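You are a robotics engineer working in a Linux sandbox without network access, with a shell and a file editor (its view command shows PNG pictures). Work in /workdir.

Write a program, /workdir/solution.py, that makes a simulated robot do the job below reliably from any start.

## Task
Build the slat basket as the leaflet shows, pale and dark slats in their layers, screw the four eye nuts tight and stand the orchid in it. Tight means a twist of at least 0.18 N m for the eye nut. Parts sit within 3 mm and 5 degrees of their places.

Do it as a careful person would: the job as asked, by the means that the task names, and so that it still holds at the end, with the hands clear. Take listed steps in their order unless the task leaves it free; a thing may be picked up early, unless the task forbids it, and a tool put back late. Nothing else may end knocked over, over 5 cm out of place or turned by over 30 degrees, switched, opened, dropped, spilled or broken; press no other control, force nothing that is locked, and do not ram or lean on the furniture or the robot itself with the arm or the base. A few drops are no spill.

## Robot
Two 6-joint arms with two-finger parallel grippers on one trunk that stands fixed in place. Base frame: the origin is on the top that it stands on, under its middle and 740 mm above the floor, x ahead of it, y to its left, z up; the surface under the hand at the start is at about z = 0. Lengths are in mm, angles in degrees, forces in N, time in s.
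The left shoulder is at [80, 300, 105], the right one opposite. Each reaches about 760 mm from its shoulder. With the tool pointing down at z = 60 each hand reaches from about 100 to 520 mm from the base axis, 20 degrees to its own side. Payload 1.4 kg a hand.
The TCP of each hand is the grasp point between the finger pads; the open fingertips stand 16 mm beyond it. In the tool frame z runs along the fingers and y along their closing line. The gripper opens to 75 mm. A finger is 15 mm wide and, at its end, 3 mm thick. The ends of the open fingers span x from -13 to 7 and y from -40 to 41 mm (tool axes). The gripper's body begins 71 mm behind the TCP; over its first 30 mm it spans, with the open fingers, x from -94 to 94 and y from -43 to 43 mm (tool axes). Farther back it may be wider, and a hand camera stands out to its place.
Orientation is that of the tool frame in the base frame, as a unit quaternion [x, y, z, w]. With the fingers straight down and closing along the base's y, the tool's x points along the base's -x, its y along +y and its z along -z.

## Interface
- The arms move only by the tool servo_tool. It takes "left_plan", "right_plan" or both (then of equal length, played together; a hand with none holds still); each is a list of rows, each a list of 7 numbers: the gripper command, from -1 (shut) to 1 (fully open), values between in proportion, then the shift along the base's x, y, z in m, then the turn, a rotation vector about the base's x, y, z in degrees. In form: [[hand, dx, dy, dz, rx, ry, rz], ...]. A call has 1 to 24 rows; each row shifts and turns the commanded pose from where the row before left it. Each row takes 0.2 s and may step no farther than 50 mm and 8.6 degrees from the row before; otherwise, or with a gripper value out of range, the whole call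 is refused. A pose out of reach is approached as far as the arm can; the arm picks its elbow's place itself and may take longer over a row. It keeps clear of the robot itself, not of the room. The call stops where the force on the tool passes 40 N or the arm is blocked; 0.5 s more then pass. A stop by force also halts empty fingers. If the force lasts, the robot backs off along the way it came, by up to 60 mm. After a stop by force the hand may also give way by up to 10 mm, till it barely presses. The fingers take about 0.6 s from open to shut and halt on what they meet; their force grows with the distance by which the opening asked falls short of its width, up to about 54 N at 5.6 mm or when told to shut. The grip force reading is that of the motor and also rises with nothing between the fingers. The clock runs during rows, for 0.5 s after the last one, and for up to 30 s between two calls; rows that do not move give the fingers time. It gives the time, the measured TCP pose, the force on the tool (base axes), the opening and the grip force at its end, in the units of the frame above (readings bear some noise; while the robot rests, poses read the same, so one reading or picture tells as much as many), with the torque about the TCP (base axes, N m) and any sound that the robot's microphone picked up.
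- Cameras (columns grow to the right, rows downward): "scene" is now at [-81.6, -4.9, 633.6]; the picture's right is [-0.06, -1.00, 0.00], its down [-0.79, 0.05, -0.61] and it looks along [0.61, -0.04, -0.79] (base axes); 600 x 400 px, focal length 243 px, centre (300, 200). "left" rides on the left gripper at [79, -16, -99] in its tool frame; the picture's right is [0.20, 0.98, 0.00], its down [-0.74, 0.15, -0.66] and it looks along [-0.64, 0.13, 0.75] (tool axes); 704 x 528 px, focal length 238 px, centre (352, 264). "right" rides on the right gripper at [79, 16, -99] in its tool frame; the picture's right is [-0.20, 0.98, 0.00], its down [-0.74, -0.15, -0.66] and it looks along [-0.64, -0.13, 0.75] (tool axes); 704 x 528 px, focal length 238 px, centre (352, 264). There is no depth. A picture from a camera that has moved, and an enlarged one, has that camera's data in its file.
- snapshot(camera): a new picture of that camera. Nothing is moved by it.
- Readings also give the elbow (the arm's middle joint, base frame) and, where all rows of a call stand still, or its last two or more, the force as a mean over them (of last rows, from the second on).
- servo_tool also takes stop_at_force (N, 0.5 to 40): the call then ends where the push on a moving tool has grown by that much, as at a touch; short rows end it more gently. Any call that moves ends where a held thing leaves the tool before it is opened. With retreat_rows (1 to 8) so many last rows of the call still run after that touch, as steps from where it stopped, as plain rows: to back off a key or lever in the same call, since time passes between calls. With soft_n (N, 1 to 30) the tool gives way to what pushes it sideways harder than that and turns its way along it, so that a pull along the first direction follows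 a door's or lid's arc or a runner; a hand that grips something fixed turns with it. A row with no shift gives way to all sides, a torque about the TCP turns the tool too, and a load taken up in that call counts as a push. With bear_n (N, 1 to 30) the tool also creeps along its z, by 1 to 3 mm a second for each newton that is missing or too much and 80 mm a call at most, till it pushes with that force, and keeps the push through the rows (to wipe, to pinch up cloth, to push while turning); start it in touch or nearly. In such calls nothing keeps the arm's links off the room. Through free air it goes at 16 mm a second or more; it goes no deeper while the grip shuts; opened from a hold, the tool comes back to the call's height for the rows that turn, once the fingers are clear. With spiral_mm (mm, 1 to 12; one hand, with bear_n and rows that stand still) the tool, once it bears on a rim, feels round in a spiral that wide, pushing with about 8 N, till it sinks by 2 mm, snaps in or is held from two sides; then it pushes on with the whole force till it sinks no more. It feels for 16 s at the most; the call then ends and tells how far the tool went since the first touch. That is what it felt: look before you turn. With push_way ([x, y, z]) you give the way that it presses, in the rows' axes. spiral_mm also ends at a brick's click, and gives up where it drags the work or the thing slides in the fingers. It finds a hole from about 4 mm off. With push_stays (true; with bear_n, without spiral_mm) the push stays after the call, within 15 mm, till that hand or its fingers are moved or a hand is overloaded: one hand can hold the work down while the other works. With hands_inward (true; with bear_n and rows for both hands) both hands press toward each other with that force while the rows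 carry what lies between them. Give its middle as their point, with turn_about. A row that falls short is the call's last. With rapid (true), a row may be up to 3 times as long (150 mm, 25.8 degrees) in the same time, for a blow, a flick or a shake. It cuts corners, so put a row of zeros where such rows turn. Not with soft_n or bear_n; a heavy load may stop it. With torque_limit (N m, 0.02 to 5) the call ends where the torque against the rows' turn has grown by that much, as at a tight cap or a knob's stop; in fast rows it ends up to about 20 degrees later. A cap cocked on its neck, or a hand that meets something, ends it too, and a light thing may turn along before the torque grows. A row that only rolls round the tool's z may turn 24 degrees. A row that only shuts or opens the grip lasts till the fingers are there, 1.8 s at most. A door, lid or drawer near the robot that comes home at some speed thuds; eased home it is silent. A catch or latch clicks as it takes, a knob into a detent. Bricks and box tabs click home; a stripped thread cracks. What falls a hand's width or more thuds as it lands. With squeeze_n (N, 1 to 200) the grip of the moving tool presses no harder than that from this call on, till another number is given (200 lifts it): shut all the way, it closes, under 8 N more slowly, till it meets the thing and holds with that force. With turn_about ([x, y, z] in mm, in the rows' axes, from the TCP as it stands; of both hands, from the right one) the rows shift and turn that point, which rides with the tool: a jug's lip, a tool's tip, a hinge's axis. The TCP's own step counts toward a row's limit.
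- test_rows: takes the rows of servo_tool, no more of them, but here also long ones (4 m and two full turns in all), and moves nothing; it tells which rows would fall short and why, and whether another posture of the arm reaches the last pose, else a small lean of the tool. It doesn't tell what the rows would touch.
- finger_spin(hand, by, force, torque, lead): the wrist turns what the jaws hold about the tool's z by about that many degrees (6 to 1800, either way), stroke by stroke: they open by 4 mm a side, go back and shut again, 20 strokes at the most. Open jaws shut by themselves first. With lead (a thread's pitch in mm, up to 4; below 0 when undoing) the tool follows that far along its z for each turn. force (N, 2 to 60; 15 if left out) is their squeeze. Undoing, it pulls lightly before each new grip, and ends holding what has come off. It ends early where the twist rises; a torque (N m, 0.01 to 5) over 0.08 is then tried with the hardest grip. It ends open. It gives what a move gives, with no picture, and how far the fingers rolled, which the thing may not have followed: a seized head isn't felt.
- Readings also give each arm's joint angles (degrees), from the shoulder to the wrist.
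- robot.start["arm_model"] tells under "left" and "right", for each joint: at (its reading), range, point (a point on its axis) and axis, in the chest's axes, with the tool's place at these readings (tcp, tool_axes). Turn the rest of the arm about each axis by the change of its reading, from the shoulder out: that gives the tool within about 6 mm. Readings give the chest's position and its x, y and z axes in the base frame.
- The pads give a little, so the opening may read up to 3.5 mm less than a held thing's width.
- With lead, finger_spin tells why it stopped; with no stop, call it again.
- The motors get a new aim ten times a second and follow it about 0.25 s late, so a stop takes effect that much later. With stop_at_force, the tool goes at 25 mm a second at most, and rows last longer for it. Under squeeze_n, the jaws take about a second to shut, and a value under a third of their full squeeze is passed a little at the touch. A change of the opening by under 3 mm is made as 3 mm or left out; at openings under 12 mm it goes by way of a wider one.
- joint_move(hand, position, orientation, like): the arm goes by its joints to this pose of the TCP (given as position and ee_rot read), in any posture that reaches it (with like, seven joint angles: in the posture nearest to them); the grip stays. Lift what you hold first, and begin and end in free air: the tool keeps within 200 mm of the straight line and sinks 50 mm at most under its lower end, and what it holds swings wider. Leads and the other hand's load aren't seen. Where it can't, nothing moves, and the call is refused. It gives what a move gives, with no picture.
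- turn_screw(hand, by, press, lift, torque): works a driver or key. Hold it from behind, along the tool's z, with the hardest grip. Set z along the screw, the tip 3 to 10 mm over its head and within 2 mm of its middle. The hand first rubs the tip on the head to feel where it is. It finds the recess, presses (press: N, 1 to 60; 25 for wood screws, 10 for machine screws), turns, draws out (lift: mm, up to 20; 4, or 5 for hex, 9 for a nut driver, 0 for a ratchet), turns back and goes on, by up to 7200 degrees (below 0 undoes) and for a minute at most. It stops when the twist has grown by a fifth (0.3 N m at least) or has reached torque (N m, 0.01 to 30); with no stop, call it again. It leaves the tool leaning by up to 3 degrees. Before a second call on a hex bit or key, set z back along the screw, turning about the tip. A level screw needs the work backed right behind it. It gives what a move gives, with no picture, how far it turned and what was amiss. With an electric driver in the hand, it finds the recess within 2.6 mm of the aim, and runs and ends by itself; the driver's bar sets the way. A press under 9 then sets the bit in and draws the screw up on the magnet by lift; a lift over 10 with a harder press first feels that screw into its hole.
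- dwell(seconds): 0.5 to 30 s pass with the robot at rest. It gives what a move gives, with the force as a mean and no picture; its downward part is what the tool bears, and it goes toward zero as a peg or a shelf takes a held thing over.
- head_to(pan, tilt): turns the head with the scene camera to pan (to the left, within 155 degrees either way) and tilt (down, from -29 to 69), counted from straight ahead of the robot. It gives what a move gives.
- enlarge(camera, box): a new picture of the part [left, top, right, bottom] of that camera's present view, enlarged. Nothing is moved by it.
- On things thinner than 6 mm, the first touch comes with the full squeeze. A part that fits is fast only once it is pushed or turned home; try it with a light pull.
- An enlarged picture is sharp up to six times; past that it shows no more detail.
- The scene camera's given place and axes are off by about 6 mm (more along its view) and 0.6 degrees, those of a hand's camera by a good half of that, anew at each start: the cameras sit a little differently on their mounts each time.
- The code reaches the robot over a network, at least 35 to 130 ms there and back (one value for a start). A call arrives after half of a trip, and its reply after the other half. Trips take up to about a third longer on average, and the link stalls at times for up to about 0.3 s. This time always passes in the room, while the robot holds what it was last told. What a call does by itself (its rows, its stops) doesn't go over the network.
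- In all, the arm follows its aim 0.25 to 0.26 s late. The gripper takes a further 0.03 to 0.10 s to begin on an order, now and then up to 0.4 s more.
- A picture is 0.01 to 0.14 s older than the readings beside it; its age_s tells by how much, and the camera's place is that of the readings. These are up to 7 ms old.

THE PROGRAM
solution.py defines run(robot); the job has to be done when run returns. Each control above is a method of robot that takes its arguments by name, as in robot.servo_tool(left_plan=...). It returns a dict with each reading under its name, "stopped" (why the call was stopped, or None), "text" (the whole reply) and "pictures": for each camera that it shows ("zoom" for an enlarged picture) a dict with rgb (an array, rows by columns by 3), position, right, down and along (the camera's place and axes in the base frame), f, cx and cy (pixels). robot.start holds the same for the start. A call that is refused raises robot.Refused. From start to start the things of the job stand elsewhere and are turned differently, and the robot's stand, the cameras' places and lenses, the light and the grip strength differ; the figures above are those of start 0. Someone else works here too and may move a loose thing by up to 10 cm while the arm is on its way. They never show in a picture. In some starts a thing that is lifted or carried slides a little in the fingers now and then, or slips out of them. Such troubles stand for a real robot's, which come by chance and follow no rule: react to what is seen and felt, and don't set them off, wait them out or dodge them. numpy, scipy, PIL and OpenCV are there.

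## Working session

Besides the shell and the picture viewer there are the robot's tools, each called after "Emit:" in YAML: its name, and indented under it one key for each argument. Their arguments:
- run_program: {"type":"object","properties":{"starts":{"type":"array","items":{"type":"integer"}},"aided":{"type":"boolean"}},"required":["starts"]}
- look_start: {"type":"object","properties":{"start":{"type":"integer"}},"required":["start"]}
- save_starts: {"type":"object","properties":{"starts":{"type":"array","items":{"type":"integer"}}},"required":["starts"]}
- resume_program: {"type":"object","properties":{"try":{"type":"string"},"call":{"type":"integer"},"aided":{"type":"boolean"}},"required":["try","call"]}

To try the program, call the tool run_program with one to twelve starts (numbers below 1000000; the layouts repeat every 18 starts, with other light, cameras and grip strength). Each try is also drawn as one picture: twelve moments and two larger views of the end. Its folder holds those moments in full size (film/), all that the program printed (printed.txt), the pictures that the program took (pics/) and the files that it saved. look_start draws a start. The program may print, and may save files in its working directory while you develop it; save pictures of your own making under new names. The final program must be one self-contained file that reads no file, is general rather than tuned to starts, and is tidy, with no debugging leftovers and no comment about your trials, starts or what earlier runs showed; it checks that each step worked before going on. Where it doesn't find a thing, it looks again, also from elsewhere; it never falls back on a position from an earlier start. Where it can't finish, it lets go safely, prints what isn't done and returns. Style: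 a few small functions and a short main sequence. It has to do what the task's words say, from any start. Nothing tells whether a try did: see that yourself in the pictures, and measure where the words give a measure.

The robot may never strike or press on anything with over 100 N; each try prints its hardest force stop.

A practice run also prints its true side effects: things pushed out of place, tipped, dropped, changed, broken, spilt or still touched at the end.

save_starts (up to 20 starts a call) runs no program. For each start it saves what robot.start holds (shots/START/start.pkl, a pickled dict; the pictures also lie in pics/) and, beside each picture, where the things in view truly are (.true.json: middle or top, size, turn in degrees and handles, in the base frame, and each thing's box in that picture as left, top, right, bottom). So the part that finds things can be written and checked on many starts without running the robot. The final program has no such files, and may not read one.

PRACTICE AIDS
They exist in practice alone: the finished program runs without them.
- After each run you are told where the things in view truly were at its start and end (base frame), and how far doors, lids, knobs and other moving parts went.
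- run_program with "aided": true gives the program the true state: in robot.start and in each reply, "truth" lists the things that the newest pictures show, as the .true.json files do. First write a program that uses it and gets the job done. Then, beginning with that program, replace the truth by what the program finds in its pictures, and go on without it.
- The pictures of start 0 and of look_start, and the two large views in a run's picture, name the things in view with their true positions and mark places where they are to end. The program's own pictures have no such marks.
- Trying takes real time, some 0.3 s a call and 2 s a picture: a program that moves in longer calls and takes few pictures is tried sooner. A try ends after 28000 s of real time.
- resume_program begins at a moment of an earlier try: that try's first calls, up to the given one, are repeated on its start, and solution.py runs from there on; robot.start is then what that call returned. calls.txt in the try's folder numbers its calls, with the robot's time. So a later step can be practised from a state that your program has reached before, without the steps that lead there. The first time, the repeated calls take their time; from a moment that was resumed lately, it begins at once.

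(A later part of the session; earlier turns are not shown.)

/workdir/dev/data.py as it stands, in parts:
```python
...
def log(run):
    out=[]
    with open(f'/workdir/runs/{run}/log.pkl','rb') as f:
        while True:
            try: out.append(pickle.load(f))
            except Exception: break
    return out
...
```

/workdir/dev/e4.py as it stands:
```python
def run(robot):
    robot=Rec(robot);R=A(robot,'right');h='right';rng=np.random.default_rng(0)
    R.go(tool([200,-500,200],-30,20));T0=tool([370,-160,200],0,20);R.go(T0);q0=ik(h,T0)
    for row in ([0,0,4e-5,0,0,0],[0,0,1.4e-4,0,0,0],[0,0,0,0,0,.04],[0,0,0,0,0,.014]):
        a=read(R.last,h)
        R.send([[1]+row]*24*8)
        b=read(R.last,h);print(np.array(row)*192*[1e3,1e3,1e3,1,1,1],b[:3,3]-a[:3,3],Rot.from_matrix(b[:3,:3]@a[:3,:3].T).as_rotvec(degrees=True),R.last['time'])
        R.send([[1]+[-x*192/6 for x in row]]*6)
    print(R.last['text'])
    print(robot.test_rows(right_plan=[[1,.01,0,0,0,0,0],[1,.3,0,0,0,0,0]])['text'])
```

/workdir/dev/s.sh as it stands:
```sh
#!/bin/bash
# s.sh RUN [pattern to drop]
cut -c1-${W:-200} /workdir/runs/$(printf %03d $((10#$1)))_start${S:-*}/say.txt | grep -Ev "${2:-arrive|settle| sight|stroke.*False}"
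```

Emit:
run_program:
  starts: [19,20,21,22,23,24]
  aided: true

```text
start 19: the program ran to its end; ended at 3170 s after 1498 calls; force stops 0; side effects: none; picture: runs/032_start19/film.png
truly, at the start (base frame, mm): pale slat middle [531.0, 204.0, 7.0], turned -87.0 degrees; pale slat middle [310.0, 37.0, 7.0], turned -10.0 degrees; pale slat middle [218.0, 139.0, 7.0], turned -5.0 degrees; pale slat middle [290.0, 91.0, 7.0], turned 1.0 degrees; dark slat middle [249.0, -279.0, 7.0], turned -22.0 degrees; dark slat middle [517.0, -356.0, 7.0], turned 94.0 degrees; dark slat middle [308.0, -351.0, 7.0], turned -2.0 degrees; dark slat middle [235.0, -408.0, 7.0], turned -168.0 degrees; pale slat middle [327.0, 272.0, 7.0], turned 2.0 degrees; pale slat middle [480.0, 312.0, 7.0], turned -83.0 degrees; pale slat middle [470.0, 117.0, 7.0], turned -84.0 degrees; pale slat middle [389.0, 398.0, 7.0], turned -63.0 degrees; dark slat middle [339.0, -464.0, 7.0], turned 3.0 degrees; dark slat middle [316.0, -566.0, 7.0], turned 144.0 degrees; basket orchid middle [450.0, -543.0, 72.0], turned -100.0 degrees; eye nut middle [661.0, -402.0, 7.0], turned -93.0 degrees
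truly, at the end (base frame, mm): pale slat middle [380.0, -44.0, 86.0], turned 0.0 degrees; pale slat middle [380.0, -168.0, 30.0], turned 0.0 degrees; pale slat middle [441.0, -106.0, 44.0], turned 90.0 degrees; pale slat middle [380.0, -44.0, 30.0], turned 0.0 degrees; dark slat middle [380.0, -168.0, 58.0], turned 0.0 degrees; dark slat middle [380.0, -45.0, 114.0], turned -180.0 degrees; dark slat middle [442.0, -106.0, 72.0], turned 90.0 degrees; dark slat middle [380.0, -44.0, 58.0], turned 180.0 degrees; pale slat middle [380.0, -168.0, 86.0], turned -180.0 degrees; pale slat middle [318.0, -106.0, 100.0], turned -90.0 degrees; pale slat middle [318.0, -106.0, 44.0], turned -90.0 degrees; pale slat middle [441.0, -106.0, 100.0], turned -90.0 degrees; dark slat middle [318.0, -107.0, 72.0], turned 90.0 degrees; dark slat middle [380.0, -168.0, 114.0], turned -180.0 degrees; basket orchid middle [450.0, -543.0, 72.0], turned -100.0 degrees; eye nut middle [317.0, -44.0, 140.0], turned -148.0 degrees
Trouble: no pale slat could be fetched
Trouble: an eye nut would not go onto its rod
Trouble: no eye nut can be gripped
Trouble: no eye nut can be gripped
Trouble: no eye nut can be gripped
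Trouble: no eye nut can be gripped
Gave up, as no eye nut can be gripped. Not done: screw on eye nut 3; screw on eye nut 4; stand the orchid in the basket

start 20: the program ran to its end; ended at 2795 s after 1561 calls; force stops 0; side effects: none; picture: runs/032_start20/film.png
truly, at the start (base frame, mm): pale slat middle [311.0, -17.0, 7.0], turned 0.0 degrees; pale slat middle [282.0, 68.0, 7.0], turned 2.0 degrees; pale slat middle [307.0, 105.0, 7.0], turned 0.0 degrees; pale slat middle [307.0, 359.0, 7.0], turned 40.0 degrees; dark slat middle [310.0, -368.0, 7.0], turned 3.0 degrees; dark slat middle [348.0, -418.0, 7.0], turned 3.0 degrees; dark slat middle [343.0, -468.0, 7.0], turned 1.0 degrees; pale slat middle [267.0, 193.0, 7.0], turned -13.0 degrees; pale slat middle [239.0, 261.0, 7.0], turned -3.0 degrees; pale slat middle [421.0, 97.0, 7.0], turned -92.0 degrees; pale slat middle [473.0, 99.0, 7.0], turned -98.0 degrees; dark slat middle [295.0, -511.0, 7.0], turned -3.0 degrees; dark slat middle [594.0, -549.0, 7.0], turned 93.0 degrees; basket orchid middle [492.0, -514.0, 72.0], turned -10.0 degrees; eye nut middle [404.0, -284.0, 7.0], turned 96.0 degrees; eye nut middle [453.0, -345.0, 7.0], turned 44.0 degrees
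truly, at the end (base frame, mm): pale slat middle [379.0, -92.0, 30.0], turned -1.0 degrees; pale slat middle [441.0, -156.0, 44.0], turned -91.0 degrees; pale slat middle [380.0, -216.0, 86.0], turned 1.0 degrees; pale slat middle [442.0, -156.0, 100.0], turned -90.0 degrees; dark slat middle [377.0, -216.0, 58.0], turned 0.0 degrees; dark slat middle [379.0, -92.0, 58.0], turned 0.0 degrees; dark slat middle [317.0, -155.0, 72.0], turned 90.0 degrees; dark slat middle [343.0, -468.0, 7.0], turned 1.0 degrees; pale slat middle [378.0, -217.0, 30.0], turned 180.0 degrees; pale slat middle [239.0, 261.0, 7.0], turned -3.0 degrees; pale slat middle [318.0, -154.0, 44.0], turned -90.0 degrees; pale slat middle [380.0, -92.0, 86.0], turned -1.0 degrees; dark slat middle [441.0, -156.0, 72.0], turned 90.0 degrees; dark slat middle [594.0, -549.0, 7.0], turned 93.0 degrees; basket orchid middle [492.0, -514.0, 72.0], turned -10.0 degrees; eye nut middle [247.0, -139.0, 7.0], turned -81.0 degrees
Trouble: no pale slat could be fetched
Trouble: no pale slat could be fetched
Trouble: no pale slat could be fetched
Trouble: a slat would not go onto the rods
Trouble: a slat would not go onto the rods
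Trouble: a slat would not go onto the rods
Trouble: no pale slat could be fetched
Trouble: no pale slat could be fetched
Trouble: no pale slat could be fetched
Trouble: no pale slat could be fetched
Trouble: no pale slat could be fetched
Gave up, as no pale slat could be fetched. Not done: lay slat 12; lay slat 13; lay slat 14; screw on eye nut 1; screw on eye nut 2; screw on eye nut 3; screw on eye nut 4; stand the orchid in the basket

start 21: the program ran to its end; ended at 1545 s after 807 calls; force stops 0; side effects: none; picture: runs/032_start21/film.png
truly, at the start (base frame, mm): pale slat middle [244.0, -59.0, 7.0], turned 13.0 degrees; pale slat middle [228.0, 3.0, 7.0], turned -179.0 degrees; pale slat middle [316.0, 40.0, 7.0], turned 0.0 degrees; pale slat middle [308.0, 83.0, 7.0], turned -4.0 degrees; dark slat middle [283.0, -359.0, 7.0], turned 5.0 degrees; dark slat middle [309.0, -413.0, 7.0], turned 4.0 degrees; dark slat middle [307.0, -464.0, 7.0], turned 7.0 degrees; dark slat middle [303.0, -514.0, 7.0], turned -3.0 degrees; pale slat middle [193.0, 145.0, 7.0], turned -5.0 degrees; pale slat middle [256.0, 265.0, 7.0], turned 176.0 degrees; pale slat middle [438.0, 64.0, 7.0], turned 94.0 degrees; pale slat middle [519.0, -30.0, 7.0], turned -91.0 degrees; dark slat middle [270.0, -646.0, 7.0], turned -32.0 degrees; dark slat middle [437.0, -404.0, 7.0], turned 103.0 degrees; basket orchid middle [472.0, -681.0, 72.0], turned -26.0 degrees; eye nut middle [539.0, -579.0, 7.0], turned 139.0 degrees
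truly, at the end (base frame, mm): pale slat middle [379.0, -268.0, 30.0], turned 0.0 degrees; pale slat middle [380.0, -266.0, 86.0], turned -180.0 degrees; pale slat middle [318.0, -204.0, 44.0], turned 90.0 degrees; pale slat middle [380.0, -143.0, 30.0], turned 1.0 degrees; dark slat middle [379.0, -268.0, 58.0], turned 0.0 degrees; dark slat middle [379.0, -144.0, 58.0], turned 0.0 degrees; dark slat middle [441.0, -204.0, 72.0], turned 91.0 degrees; dark slat middle [317.0, -206.0, 72.0], turned 90.0 degrees; pale slat middle [441.0, -206.0, 44.0], turned 89.0 degrees; pale slat middle [256.0, 265.0, 7.0], turned 176.0 degrees; pale slat middle [380.0, -144.0, 86.0], turned 0.0 degrees; pale slat middle [441.0, -204.0, 100.0], turned -89.0 degrees; dark slat middle [270.0, -646.0, 7.0], turned -32.0 degrees; dark slat middle [437.0, -404.0, 7.0], turned 103.0 degrees; basket orchid middle [472.0, -681.0, 72.0], turned -26.0 degrees; eye nut middle [519.0, -450.0, 7.0], turned -179.0 degrees
Trouble: no pale slat could be fetched
Trouble: no pale slat could be fetched
Trouble: no pale slat could be fetched
Trouble: no pale slat could be fetched
Trouble: no pale slat could be fetched
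Gave up, as no pale slat could be fetched. Not done: lay slat 12; lay slat 13; lay slat 14; screw on eye nut 1; screw on eye nut 2; screw on eye nut 3; screw on eye nut 4; stand the orchid in the basket

start 22: the program ran to its end; ended at 1882 s after 938 calls; force stops 0; side effects: none; picture: runs/032_start22/film.png
truly, at the start (base frame, mm): pale slat middle [287.0, -42.0, 7.0], turned 0.0 degrees; pale slat middle [208.0, 16.0, 7.0], turned 5.0 degrees; pale slat middle [444.0, 165.0, 7.0], turned 101.0 degrees; pale slat middle [299.0, 98.0, 7.0], turned -3.0 degrees; dark slat middle [282.0, -328.0, 7.0], turned -9.0 degrees; dark slat middle [271.0, -394.0, 7.0], turned -5.0 degrees; dark slat middle [301.0, -444.0, 7.0], turned 2.0 degrees; dark slat middle [260.0, -506.0, 7.0], turned 1.0 degrees; pale slat middle [323.0, 184.0, 7.0], turned -16.0 degrees; pale slat middle [118.0, 137.0, 7.0], turned -21.0 degrees; pale slat middle [353.0, -87.0, 7.0], turned -1.0 degrees; pale slat middle [508.0, 66.0, 7.0], turned -83.0 degrees; dark slat middle [206.0, -655.0, 7.0], turned -64.0 degrees; dark slat middle [424.0, -494.0, 7.0], turned 100.0 degrees; basket orchid middle [566.0, -604.0, 72.0], turned -79.0 degrees; eye nut middle [406.0, -678.0, 7.0], turned -16.0 degrees
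truly, at the end (base frame, mm): pale slat middle [378.0, -268.0, 30.0], turned 0.0 degrees; pale slat middle [378.0, -143.0, 30.0], turned 0.0 degrees; pale slat middle [317.0, -206.0, 100.0], turned 90.0 degrees; pale slat middle [316.0, -206.0, 44.0], turned 90.0 degrees; dark slat middle [282.0, -328.0, 7.0], turned -9.0 degrees; dark slat middle [378.0, -268.0, 58.0], turned 0.0 degrees; dark slat middle [378.0, -143.0, 58.0], turned 0.0 degrees; dark slat middle [440.0, -204.0, 72.0], turned 90.0 degrees; pale slat middle [378.0, -268.0, 86.0], turned -180.0 degrees; pale slat middle [439.0, -206.0, 44.0], turned -90.0 degrees; pale slat middle [439.0, -204.0, 100.0], turned 90.0 degrees; pale slat middle [378.0, -144.0, 86.0], turned -180.0 degrees; dark slat middle [315.0, -206.0, 72.0], turned 90.0 degrees; dark slat middle [379.0, -268.0, 114.0], turned -179.0 degrees; basket orchid middle [566.0, -604.0, 72.0], turned -79.0 degrees; eye nut middle [406.0, -678.0, 7.0], turned -16.0 degrees
Trouble: no dark slat could be fetched
Trouble: no dark slat could be fetched
Trouble: no dark slat could be fetched
Trouble: no dark slat could be fetched
Trouble: no dark slat could be fetched
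Gave up, as no dark slat could be fetched. Not done: lay slat 14; screw on eye nut 1; screw on eye nut 2; screw on eye nut 3; screw on eye nut 4; stand the orchid in the basket

start 23: the program ran to its end; ended at 1447 s after 747 calls; force stops 0; side effects: none; picture: runs/032_start23/film.png
truly, at the start (base frame, mm): pale slat middle [171.0, -27.0, 7.0], turned -164.0 degrees; pale slat middle [225.0, 110.0, 7.0], turned 6.0 degrees; pale slat middle [300.0, 164.0, 7.0], turned 1.0 degrees; pale slat middle [323.0, 205.0, 7.0], turned -1.0 degrees; dark slat middle [198.0, -226.0, 7.0], turned 0.0 degrees; dark slat middle [207.0, -304.0, 7.0], turned 13.0 degrees; dark slat middle [328.0, -363.0, 7.0], turned -4.0 degrees; dark slat middle [278.0, -539.0, 7.0], turned -154.0 degrees; pale slat middle [155.0, 230.0, 7.0], turned 102.0 degrees; pale slat middle [420.0, 355.0, 7.0], turned 56.0 degrees; pale slat middle [435.0, 85.0, 7.0], turned 85.0 degrees; pale slat middle [499.0, 170.0, 7.0], turned 96.0 degrees; dark slat middle [234.0, -428.0, 7.0], turned 16.0 degrees; dark slat middle [477.0, -405.0, 7.0], turned 2.0 degrees; basket orchid middle [473.0, -479.0, 72.0], turned -14.0 degrees; eye nut middle [360.0, -416.0, 7.0], turned -9.0 degrees
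truly, at the end (base frame, mm): pale slat middle [379.0, -167.0, 30.0], turned -180.0 degrees; pale slat middle [378.0, -42.0, 30.0], turned 0.0 degrees; pale slat middle [440.0, -105.0, 44.0], turned 90.0 degrees; pale slat middle [323.0, 205.0, 7.0], turned -1.0 degrees; dark slat middle [198.0, -226.0, 7.0], turned 0.0 degrees; dark slat middle [207.0, -304.0, 7.0], turned 13.0 degrees; dark slat middle [328.0, -363.0, 7.0], turned -4.0 degrees; dark slat middle [278.0, -539.0, 7.0], turned -154.0 degrees; pale slat middle [155.0, 230.0, 7.0], turned 102.0 degrees; pale slat middle [420.0, 355.0, 7.0], turned 56.0 degrees; pale slat middle [437.0, 84.0, 7.0], turned 85.0 degrees; pale slat middle [499.0, 170.0, 7.0], turned 96.0 degrees; dark slat middle [234.0, -428.0, 7.0], turned 16.0 degrees; dark slat middle [477.0, -405.0, 7.0], turned 2.0 degrees; basket orchid middle [473.0, -479.0, 72.0], turned -14.0 degrees; eye nut middle [360.0, -416.0, 7.0], turned -9.0 degrees
Trouble: no pale slat could be fetched
Trouble: no pale slat could be fetched
Trouble: a slat would not go onto the rods
Trouble: no pale slat could be fetched
Trouble: no pale slat could be fetched
Gave up, as no pale slat could be fetched. Not done: lay slat 4; lay slat 5; lay slat 6; lay slat 7; lay slat 8; lay slat 9; lay slat 10; lay slat 11; lay slat 12; lay slat 13; lay slat 14; screw on eye nut 1; screw on eye nut 2; screw on eye nut 3; screw on eye nut 4; stand the orchid in the basket

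start 24: the program ran to its end; ended at 948 s after 567 calls; force stops 0; side effects: none; picture: runs/032_start24/film.png
truly, at the start (base frame, mm): pale slat middle [191.0, -164.0, 7.0], turned 70.0 degrees; pale slat middle [258.0, 35.0, 7.0], turned -165.0 degrees; pale slat middle [318.0, 120.0, 7.0], turned 18.0 degrees; pale slat middle [327.0, 199.0, 7.0], turned 6.0 degrees; dark slat middle [296.0, -275.0, 7.0], turned -3.0 degrees; dark slat middle [323.0, -317.0, 7.0], turned 0.0 degrees; dark slat middle [247.0, -371.0, 7.0], turned -7.0 degrees; dark slat middle [321.0, -469.0, 7.0], turned -155.0 degrees; pale slat middle [465.0, 303.0, 7.0], turned -145.0 degrees; pale slat middle [256.0, 386.0, 7.0], turned -101.0 degrees; pale slat middle [447.0, 101.0, 7.0], turned -84.0 degrees; pale slat middle [494.0, 127.0, 7.0], turned -88.0 degrees; dark slat middle [360.0, -557.0, 7.0], turned -7.0 degrees; dark slat middle [449.0, -361.0, 7.0], turned -88.0 degrees; basket orchid middle [558.0, -535.0, 72.0], turned -43.0 degrees; eye nut middle [378.0, -623.0, 7.0], turned -91.0 degrees
truly, at the end (base frame, mm): pale slat middle [191.0, -164.0, 7.0], turned 70.0 degrees; pale slat middle [258.0, 35.0, 7.0], turned -165.0 degrees; pale slat middle [318.0, 120.0, 7.0], turned 18.0 degrees; pale slat middle [327.0, 199.0, 7.0], turned 6.0 degrees; dark slat middle [296.0, -275.0, 7.0], turned -3.0 degrees; dark slat middle [323.0, -317.0, 7.0], turned 0.0 degrees; dark slat middle [247.0, -371.0, 7.0], turned -7.0 degrees; dark slat middle [321.0, -469.0, 7.0], turned -155.0 degrees; pale slat middle [465.0, 303.0, 7.0], turned -145.0 degrees; pale slat middle [256.0, 386.0, 7.0], turned -101.0 degrees; pale slat middle [447.0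, 101.0, 7.0], turned -84.0 degrees; pale slat middle [494.0, 127.0, 7.0], turned -88.0 degrees; dark slat middle [360.0, -557.0, 7.0], turned -7.0 degrees; dark slat middle [449.0, -361.0, 7.0], turned -88.0 degrees; basket orchid middle [558.0, -535.0, 72.0], turned -43.0 degrees; eye nut middle [378.0, -623.0, 7.0], turned -91.0 degrees
Trouble: no pale slat could be fetched
Trouble: no pale slat could be fetched
Trouble: no pale slat could be fetched
Trouble: no pale slat could be fetched
Trouble: no pale slat could be fetched
Gave up, as no pale slat could be fetched. Not done: lay slat 1; lay slat 2; lay slat 3; lay slat 4; lay slat 5; lay slat 6; lay slat 7; lay slat 8; lay slat 9; lay slat 10; lay slat 11; lay slat 12; lay slat 13; lay slat 14; screw on eye nut 1; screw on eye nut 2; screw on eye nut 3; screw on eye nut 4; stand the orchid in the basket
```

```bash
cd /workdir/dev; free -m | head -2; S=24 W=220 ./s.sh 32 'zzz' | head -90
```

```text
               total        used        free      shared  buff/cache   available
Mem:            3984         384        3428          13         406        3599
[10 18s 16r] find_jig left 25 0.83 300 [ 377.21 -108.91    2.15]
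[14 22s 22r]   cal left 0.78 392 [-0.38 -1.97  2.75 -0.87  0.63  0.55]
[17 26s 25r]   cal left 0.76 320 [ 0.6   3.39 -3.28  0.18  0.04  0.11]
[20 29s 29r]   cal left 0.87 368 [-0.76 -1.62  1.13  0.15 -0.18  0.03]
[23 33s 33r]   cal left 0.8 330 [ 0.1   0.22  0.85 -0.12 -0.03 -0.09]
[26 35s 36r]   cal left 0.83 414 [-0.26  2.1   0.8   0.03  0.13 -0.  ]
[29 39s 38r]   cal left 0.78 329 [ 0.2  -0.89  1.84 -0.05 -0.1  -0.13]
[32 41s 41r]   cal left 0.83 358 [0.61 1.66 0.13 0.07 0.13 0.1 ]
[35 44s 44r]   cal left 0.85 270 [ 1.45  0.72  0.17 -0.1  -0.21  0.13]
[38 46s 48r]   cal left 0.86 417 [ 0.25  0.02  1.19 -0.06  0.07 -0.02]
[41 51s 51r]   cal left 0.82 332 [-1.39 -0.49 -0.68 -0.08 -0.14 -0.19]
[44 54s 56r]   cal left 0.82 400 [ 0.6   1.2  -0.7   0.03 -0.03  0.09]
[44 54s 56r] tips left [-0.86  1.75  4.98] [-1.07  1.43  2.35] 0.9
[47 58s 60r] find_jig right 25 0.92 356 [ 381.84 -102.68  -10.56]
[51 62s 65r]   cal right 0.85 522 [ 2.17 -1.48  2.22  0.35 -0.1  -0.04]
[54 66s 69r]   cal right 0.81 328 [ 1.81  3.23  0.57 -0.21 -0.16 -0.17]
[57 68s 73r]   cal right 0.88 371 [-3.14  0.41 -1.97  0.16  0.55  0.01]
[60 73s 76r]   cal right 0.88 440 [ 1.93 -1.57 -0.16 -0.2  -0.19 -0.18]
[63 74s 78r]   cal right 0.91 459 [-0.14  1.64  0.29  0.08 -0.06  0.14]
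[66 78s 81r]   cal right 0.9 284 [ 0.05 -0.37  0.56  0.16 -0.05 -0.05]
[69 80s 84r]   cal right 0.86 472 [-0.96  1.7  -0.06  0.05  0.06  0.17]
[72 84s 88r]   cal right 0.84 420 [-0.41  0.74 -0.17  0.1   0.04  0.03]
[75 89s 92r]   cal right 0.9 293 [ 0.69 -0.77 -0.03  0.09  0.14 -0.1 ]
[78 91s 95r]   cal right 0.82 417 [-0.29 -0.43 -0.15 -0.08  0.17 -0.18]
[81 96s 99r]   cal right 0.88 438 [ 0.3  -1.35 -0.07 -0.25  0.07 -0.24]
[81 96s 99r] tips right [ 3.78  2.66 -9.7 ] [  3.57   1.72 -12.18] 9.24
[139 194s 230r] DONE look over the bench
[139 194s 230r] saved 0 139
[139 194s 245r] walled in eye nut [ 499.   -148.12] ('right', np.float64(3.137632176088482), array([ 217.37, -560.26]), 27.0)
[142 210s 253r]   seen [('dark', [441.0, -364.0], 0.97), ('eye ', [501.0, -147.0], 0.68)]
[142 210s 253r]  confirm 0.68 [2.05 0.84 0.  ] 5.3 0.2
[144 214s 255r]   arrive 1.33 [-0.4   0.92  2.48]
[145 217s 257r]   settle [-1.35  1.28  1.5 ] [-7.  -2.5 -0.9]
[146 218s 257r]   settle [ 0.03 -1.02 -0.19] [-1.8  0.2  0.6]
[147 219s 258r]  pick right [ 0.03 -1.02 -0.19] 29.1
[151 231s 267r]   arrive 1.81 [ 1.58 -0.81  0.98]
[152 233s 268r]   arrive 0.36 [ 0.19  0.01 -0.86]
[153 236s 270r]   settle [-0.13 -0.68 -0.18] [ 0.3  0.  -0.4]
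[153 236s 270r]   settle [-0.13 -0.68 -0.18] [ 0.3  0.  -0.4]
[155 240s 294r] move pale slat right 0.66 [ 181.97 -169.54] [ 371.12 -170.05   28.8 ] [ 0.64 13.76] 20.06 17.2 True
[158 257s 301r]   seen [('pale', [184.0, -166.0], 0.91), ('dark', [288.0, -276.0], 0.88)]
[158 257s 301r]  confirm 0.98 [ 1.7   3.84 -0.24] 6.47 0.02
[160 260s 302r]   arrive 9.19 [ 1.97 -2.64 24.51]
[161 260s 302r]   arrive 9.16 [ 1.97 -2.54 24.51]
[162 261s 303r]   arrive 9.19 [ 1.97 -2.64 24.51]
[163 262s 303r]   settle [ 1.06 -4.83 42.36] [ 1.2 -0.3  0.9]
[164 267s 305r]   settle [ 1.06 -4.83 42.26] [ 0.4 -0.1  1.2]
[165 271s 307r]  pick right [ 1.5  -4.43 39.77] 0.0
[167 274s 308r] move pale slat right 0.8 [251.28  31.72] [ 371.12 -170.05   28.8 ] [ 0.64 13.76] 19.99 17.2 True
[170 280s 311r]   seen [('pale', [252.0, 32.0], 0.94), ('pale', [320.0, 194.0], 0.92), ('pale', [304.0, 115.0], 0.57)]
[170 280s 311r]  confirm 0.99 [ 0.42  0.24 -0.84] 6.75 0.06
[170 280s 311r] move pale slat right 0.8 [251.7   31.97] [ 371.12 -170.05   28.8 ] [ 0.64 13.76] 19.98 17.2 True
[172 282s 312r]   seen [('pale', [321.0, 193.0], 0.93), ('pale', [252.0, 32.0], 0.93), ('pale', [296.0, 112.0], 0.49)]
[172 282s 313r]  confirm 0.99 [ 0.73 -0.36 -0.47] 6.32 0.06
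[172 282s 313r] move pale slat right 0.8 [252.34  31.62] [ 371.12 -170.05   28.8 ] [ 0.64 13.76] 19.95 17.2 True
[174 284s 314r]   seen [('pale', [329.0, 194.0], 0.87), ('pale', [252.0, 31.0], 0.92), ('pale', [302.0, 113.0], 0.52)]
[174 284s 314r]  confirm 0.99 [ 0.06 -0.37 -0.09] 6.44 0.06
[174 284s 314r] move pale slat right 0.8 [252.27  31.25] [ 371.12 -170.05   28.8 ] [ 0.64 13.76] 19.95 17.2 True
[176 286s 316r]   seen [('pale', [319.0, 194.0], 0.93), ('pale', [251.0, 32.0], 0.93), ('pale', [311.0, 118.0], 0.68)]
[176 286s 316r]  confirm 0.99 [-0.67  0.8  -0.56] 6.09 0.06
[176 286s 316r] move pale slat right 0.8 [251.45  32.06] [ 371.12 -170.05   28.8 ] [ 0.64 13.76] 19.93 17.2 True
[178 289s 317r]   seen [('pale', [320.0, 195.0], 0.93), ('pale', [251.0, 32.0], 0.94), ('pale', [311.0, 118.0], 0.65)]
[178 289s 317r]  confirm 0.99 [0.06 0.28 0.14] 6.54 0.06
[178 289s 317r] move pale slat right 0.8 [251.47  32.34] [ 371.12 -170.05   28.8 ] [ 0.64 13.76] 19.97 17.2 True
[180 291s 319r]   seen [('pale', [320.0, 194.0], 0.93), ('pale', [252.0, 32.0], 0.92), ('pale', [311.0, 117.0], 0.68)]
[180 291s 319r]  confirm 0.99 [ 0.36 -0.29 -0.54] 6.11 0.06
[180 291s 319r] move pale slat right 0.8 [251.65  32.06] [ 371.12 -170.05   28.8 ] [ 0.64 13.76] 19.94 17.2 True
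[182 293s 320r]   seen [('pale', [319.0, 195.0], 0.93), ('pale', [252.0, 32.0], 0.93), ('pale', [311.0, 118.0], 0.65)]
[182 293s 321r]  confirm 0.99 [-0.04  0.27 -0.08] 6.37 0.06
[182 293s 321r] move pale slat right 0.8 [251.51  32.33] [ 371.12 -170.05   28.8 ] [ 0.64 13.76] 19.95 17.2 True
[184 295s 322r]   seen [('pale', [320.0, 194.0], 0.92), ('pale', [252.0, 32.0], 0.92), ('pale', [312.0, 117.0], 0.68)]
[184 295s 322r]  confirm 0.99 [ 0.55 -0.56 -0.02] 6.55 0.06
[184 295s 322r] move pale slat right 0.8 [252.    31.78] [ 371.12 -170.05   28.8 ] [ 0.64 13.76] 19.96 17.2 True
[186 297s 324r]   seen [('pale', [321.0, 193.0], 0.93), ('pale', [252.0, 31.0], 0.93), ('pale', [312.0, 117.0], 0.66)]
[186 297s 324r]  confirm 0.99 [ 0.54 -0.38 -0.6 ] 6.07 0.06
[186 297s 324r] move pale slat right 0.8 [252.45  31.42] [ 371.12 -170.05   28.8 ] [ 0.64 13.76] 19.93 17.2 True
[188 299s 325r]   seen [('pale', [320.0, 195.0], 0.92), ('pale', [252.0, 32.0], 0.93), ('pale', [312.0, 118.0], 0.63)]
[188 299s 325r]  confirm 0.99 [-0.57  0.71  0.48] 6.84 0.06
[188 299s 325r] move pale slat right 0.8 [251.87  32.13] [ 371.12 -170.05   28.8 ] [ 0.64 13.76] 19.98 17.2 True
[190 301s 327r]   seen [('pale', [328.0, 194.0], 0.88), ('pale', [252.0, 32.0], 0.92), ('pale', [312.0, 117.0], 0.67)]
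[190 301s 327r]  confirm 0.99 [ 0.36 -0.58 -0.35] 6.52 0.06
[190 301s 327r] TROUBLE no pale slat could be fetched Traceback (most recent call last):
  File "solution.py", line 1831, in attempt
    return step(site, *args)
  File "solution.py", line 1841, in add_slat
    lay_slat(site, kind, place)
    ~~~~~~~~^^^^^^^^^^^^^^^^^^^
  File "solution.py", line 1621, in lay_slat
    move = fetch(site, kind, [spot])
  File "solution.py", line 1549, in fetch
```

```bash
cd /workdir/dev && cat data.py; python3 - <<'E'
import sys; sys.path.insert(0,'/workdir/dev'); from off import *
for n,name,kw,r in log('032_start24'):
    if n in (156,157,159,160,163,164,168,169,171) and not name.startswith('note'):
        print(n,name,len(kw.get('right_plan',[])),r.get('stopped'),r['text'][:420].replace('\n',' | '), r.get('right_joint angles'), r.get('right_elbow'))
E
```

```text
import pickle,glob,os,numpy as np
from PIL import Image
np.set_printoptions(precision=2,suppress=True,linewidth=200)
def log(run):
    out=[]
    with open(f'/workdir/runs/{run}/log.pkl','rb') as f:
        while True:
            try: out.append(pickle.load(f))
            except Exception: break
    return out
def pics(run):
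    "yield (n, camera, picture dict, last readings)"
    last=None
    fs=sorted(glob.glob(f'/workdir/runs/{run}/pics/*.png'),key=lambda f:int(os.path.basename(f).split('_')[0]))
    byc={c:[f for f in fs if f.endswith(c+'.png')] for c in ('left','right','scene','zoom')}
    for n,name,kw,r in log(run):
        if 'left_position' in r: last=r
        for c,p in r.get('pictures',{}).items():
            f=byc[c].pop(0) if byc[c] else ''
            if os.path.exists(f):
                p=dict(p);p['file']=f
                yield n,kw.get('camera',c),c=='zoom',p,last
def rgb(p):
    p['rgb']=np.array(Image.open(p['file']).convert('RGB'));return p
156 servo_tool 3 None time: 251.9 | left_position: [293.3, 303.7, 231.3] | left_ee_rot: [0.007, 0.979, 0.014, 0.205] | left_contact_force: [0.4, 0.3, -0.1] | left_mean force: [-0.04, 0.16, 0.08] | left_ft_torque: [0.01, -0.03, -0.01] | left_width: 75.0 | left_grasp_force: 0.0 | left_joint angles: [0.4, -15.4, 0.0, 93.4, 78.3, 91.5, -0.8] | left_elbow: [10.0, 300.0, 360.0] | right_position: [221.4, -557.3, 76.8] | right_ee_rot: [0.264, 0.952, -0.034, 0.153] | rig [-59.3, 2.1, 0.0, 112.9, 49.5, 80.7, -27.1] [74.9, -324.9, 368.9]
157 servo_tool 23 None time: 257.1 | left_position: [293.3, 303.6, 231.3] | left_ee_rot: [0.008, 0.979, 0.014, 0.205] | left_contact_force: [0.2, -0.7, 0.7] | left_ft_torque: [0.03, 0.0, -0.02] | left_width: 75.0 | left_grasp_force: 0.1 | left_joint angles: [0.4, -15.4, 0.0, 93.4, 78.3, 91.5, -0.8] | left_elbow: [10.0, 300.0, 360.0] | right_position: [187.2, -169.6, 66.3] | right_ee_rot: [-0.537, 0.824, 0.118, 0.138] | right_contact_force: [-0.9, -1.8, -2.1] | ri [41.0, -28.0, 0.0, 138.7, 51.5, 79.0, -23.4] [-18.0, -368.1, 338.1]
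159 servo_tool 3 None time: 258.9 | left_position: [293.3, 303.7, 231.3] | left_ee_rot: [0.007, 0.979, 0.014, 0.205] | left_contact_force: [0.8, 0.0, 0.1] | left_mean force: [0.14, -0.18, 0.4] | left_ft_torque: [0.01, 0.04, 0.01] | left_width: 75.0 | left_grasp_force: 0.1 | left_joint angles: [0.4, -15.4, 0.0, 93.4, 78.3, 91.5, -0.8] | left_elbow: [10.0, 300.0, 360.0] | right_position: [187.5, -170.0, 66.1] | right_ee_rot: [-0.536, 0.825, 0.117, 0.137] | right_c [40.9, -27.9, 0.0, 138.7, 51.5, 79.0, -23.5] [-18.0, -368.1, 338.1]
160 servo_tool 6 None time: 259.7 | left_position: [293.3, 303.7, 231.3] | left_ee_rot: [0.007, 0.979, 0.014, 0.205] | left_contact_force: [-0.1, 0.5, -0.3] | left_ft_torque: [-0.01, 0.0, -0.01] | left_width: 75.0 | left_grasp_force: 0.1 | left_joint angles: [0.4, -15.4, 0.0, 93.4, 78.3, 91.5, -0.8] | left_elbow: [10.0, 300.0, 360.0] | right_position: [188.4, -168.4, 64.4] | right_ee_rot: [-0.537, 0.824, 0.114, 0.14] | right_contact_force: [1.0, -1.6, 1.2] | rig [41.6, -27.8, 0.0, 139.0, 50.6, 79.6, -22.9] [-17.0, -368.0, 338.9]
163 servo_tool 12 None time: 262.3 | left_position: [293.3, 303.7, 231.3] | left_ee_rot: [0.007, 0.979, 0.014, 0.205] | left_contact_force: [0.1, 0.1, 0.4] | left_ft_torque: [-0.03, 0.0, 0.0] | left_width: 75.0 | left_grasp_force: 0.0 | left_joint angles: [0.4, -15.4, 0.0, 93.4, 78.3, 91.5, -0.8] | left_elbow: [10.0, 300.0, 360.0] | right_position: [188.3, -168.4, 64.4] | right_ee_rot: [-0.537, 0.824, 0.114, 0.14] | right_contact_force: [1.2, -0.3, 0.9] | right_f [41.5, -27.8, 0.0, 139.0, 50.6, 79.5, -22.9] [-17.0, -368.0, 338.9]
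164 servo_tool 19 None time: 266.7 | left_position: [293.3, 303.7, 231.3] | left_ee_rot: [0.007, 0.979, 0.014, 0.205] | left_contact_force: [-0.5, 0.1, 0.3] | left_ft_torque: [0.01, -0.02, 0.02] | left_width: 75.0 | left_grasp_force: 0.0 | left_joint angles: [0.4, -15.4, 0.0, 93.4, 78.3, 91.5, -0.8] | left_elbow: [10.0, 300.0, 360.0] | right_position: [188.3, -168.4, 64.3] | right_ee_rot: [-0.537, 0.824, 0.114, 0.14] | right_contact_force: [0.4, -0.1, 1.2] | righ [41.5, -27.8, 0.0, 139.0, 50.6, 79.6, -22.9] [-17.0, -368.0, 338.9]
168 servo_tool 3 None time: 275.9 | left_position: [293.3, 303.8, 231.3] | left_ee_rot: [0.007, 0.979, 0.014, 0.205] | left_contact_force: [-0.5, -0.1, -0.4] | left_mean force: [-0.02, 0.01, 0.26] | left_ft_torque: [-0.04, 0.02, 0.0] | left_width: 75.0 | left_grasp_force: 0.2 | left_joint angles: [0.4, -15.4, 0.0, 93.4, 78.3, 91.5, -0.8] | left_elbow: [10.0, 300.0, 360.0] | right_position: [187.0, -171.2, 99.6] | right_ee_rot: [-0.536, 0.825, 0.113, 0.137] | rig [41.2, -28.6, 0.0, 131.4, 59.6, 79.5, -23.2] [-20.0, -369.8, 337.2]
169 servo_tool 17 None time: 280.0 | left_position: [293.2, 303.8, 231.3] | left_ee_rot: [0.007, 0.979, 0.014, 0.205] | left_contact_force: [0.8, 0.0, 0.4] | left_ft_torque: [0.01, 0.01, 0.0] | left_width: 75.0 | left_grasp_force: 0.0 | left_joint angles: [0.4, -15.4, 0.0, 93.4, 78.3, 91.5, -0.8] | left_elbow: [10.0, 300.0, 360.0] | right_position: [252.3, 29.6, 104.6] | right_ee_rot: [-0.091, 0.981, 0.037, 0.167] | right_contact_force: [-0.3, -0.1, 0.8] | right_ [60.6, 16.7, 0.0, 89.4, 59.1, 103.2, 48.3] [107.0, -216.0, 357.9]
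171 servo_tool 6 None time: 282.1 | left_position: [293.2, 303.8, 231.3] | left_ee_rot: [0.007, 0.979, 0.014, 0.205] | left_contact_force: [0.2, -0.4, 0.1] | left_ft_torque: [-0.03, 0.01, 0.01] | left_width: 75.0 | left_grasp_force: 0.1 | left_joint angles: [0.4, -15.4, 0.0, 93.4, 78.3, 91.5, -0.8] | left_elbow: [10.0, 300.0, 360.0] | right_position: [253.4, 29.1, 102.0] | right_ee_rot: [-0.096, 0.981, 0.036, 0.166] | right_contact_force: [-0.1, -0.4, 0.0] | rig [60.5, 16.9, 0.0, 89.7, 58.7, 103.1, 47.5] [108.0, -216.0, 358.0]
```

```bash
cd /workdir/dev && python3 - <<'E'
import sys,re,collections; sys.path.insert(0,'/workdir/dev'); from off import *
for n,name,kw,r in log('032_start24'):
    if n in (160,163,164) and not name.startswith('note'):
        print(n,name,[k for k in r if not k.startswith(('left','right'))]); print(r['text'].split('head pan')[1])
C=collections.Counter()
for s in range(19,25):
  for n,name,kw,r in log(f'032_start{s}'):
    if name=='servo_tool':
        t=r['text'].split('head pan')[1].split('\n',1)
        if len(t)>1: C[re.sub(r'[-\d.]+','#',t[1])[:300]]+=1
for k,v in C.most_common(): print(v,k)
E
```

```text
160 servo_tool ['stopped', 'text', 'time', 'chest position', 'chest axes', 'truth', 'pictures']Traceback (most recent call last):
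  File "<stdin>", line 4, in <module>
IndexError: list index out of range
```

```bash
cd /workdir/dev && python3 - <<'E'
import sys,re,collections; sys.path.insert(0,'/workdir/dev'); from off import *
for n,name,kw,r in log('032_start24'):
    if n in (160,163,164) and not name.startswith('note'):
        print(n,r['text'].split('chest axes')[1][60:])
C=collections.Counter()
for s in range(19,25):
  for n,name,kw,r in log(f'032_start{s}'):
    if name=='servo_tool':
        t=[l for l in r['text'].split('\n') if not l.startswith(('left_','right_','time','chest'))]
        C[re.sub(r'[-\d.]+','#',' | '.join(t))[:300]]+=1
for k,v in C.most_common(): print(v,k)
E
```

```text
160 
163 
164 
1500 right joints allow a turn about the tool's z of: [#, #] | head pan, tilt: [#, #]
1136 right joints allow a turn about the tool's z of: [#, #]
615 left joints allow a turn about the tool's z of: [#, #] | head pan, tilt: [#, #]
608 left joints allow a turn about the tool's z of: [#, #]
26 right hand out of reach, approached as far as the arm can: row # (row #: the arm would meet the robot's body; short by # mm and # degrees) | right joints allow a turn about the tool's z of: [#, #]
19 left hand out of reach, approached as far as the arm can: row # (row #: the arm would meet the robot's body; short by # mm and # degrees) | left joints allow a turn about the tool's z of: [#, #] | head pan, tilt: [#, #]
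15 right hand out of reach, approached as far as the arm can: row # (row #: the arm would meet the robot's body; short by # mm and # degrees) | right joints allow a turn about the tool's z of: [#, #] | head pan, tilt: [#, #]
13 right hand out of reach, approached as far as the arm can: row # (row #: joint # at its end (# is at the shoulder); short by # mm and # degrees) | right joints allow a turn about the tool's z of: [#, #]
12 left hand out of reach, approached as far as the arm can: row # (row #: the arm would meet the robot's body; short by # mm and # degrees) | left joints allow a turn about the tool's z of: [#, #]
6 left joints allow a turn about the tool's z of: [#, #] | the left forearm leant on something, up to # N | head pan, tilt: [#, #]
5 right hand out of reach, approached as far as the arm can: row # (row #: the arm would meet the other arm; short by # mm and # degrees) | right joints allow a turn about the tool's z of: [#, #] | head pan, tilt: [#, #]
4 right hand out of reach, approached as far as the arm can: row # (row #: joint # at its end (# is at the shoulder); short by # mm and # degrees) | right joints allow a turn about the tool's z of: [#, #] | head pan, tilt: [#, #]
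2 right joints allow a turn about the tool's z of: [#, #] | head pan, tilt: [#, #] | stopped in row # (right hand): the torque grew by the amount asked; the commanded pose is now the measured one
1 left hand out of reach, approached as far as the arm can: row # (row #: joint # at its end (# is at the shoulder); short by # mm and # degrees) | left joints allow a turn about the tool's z of: [#, #]
1 left hand out of reach, approached as far as the arm can: row # (row #: joint # at its end (# is at the shoulder); short by # mm and # degrees) | left joints allow a turn about the tool's z of: [#, #] | head pan, tilt: [#, #]
```

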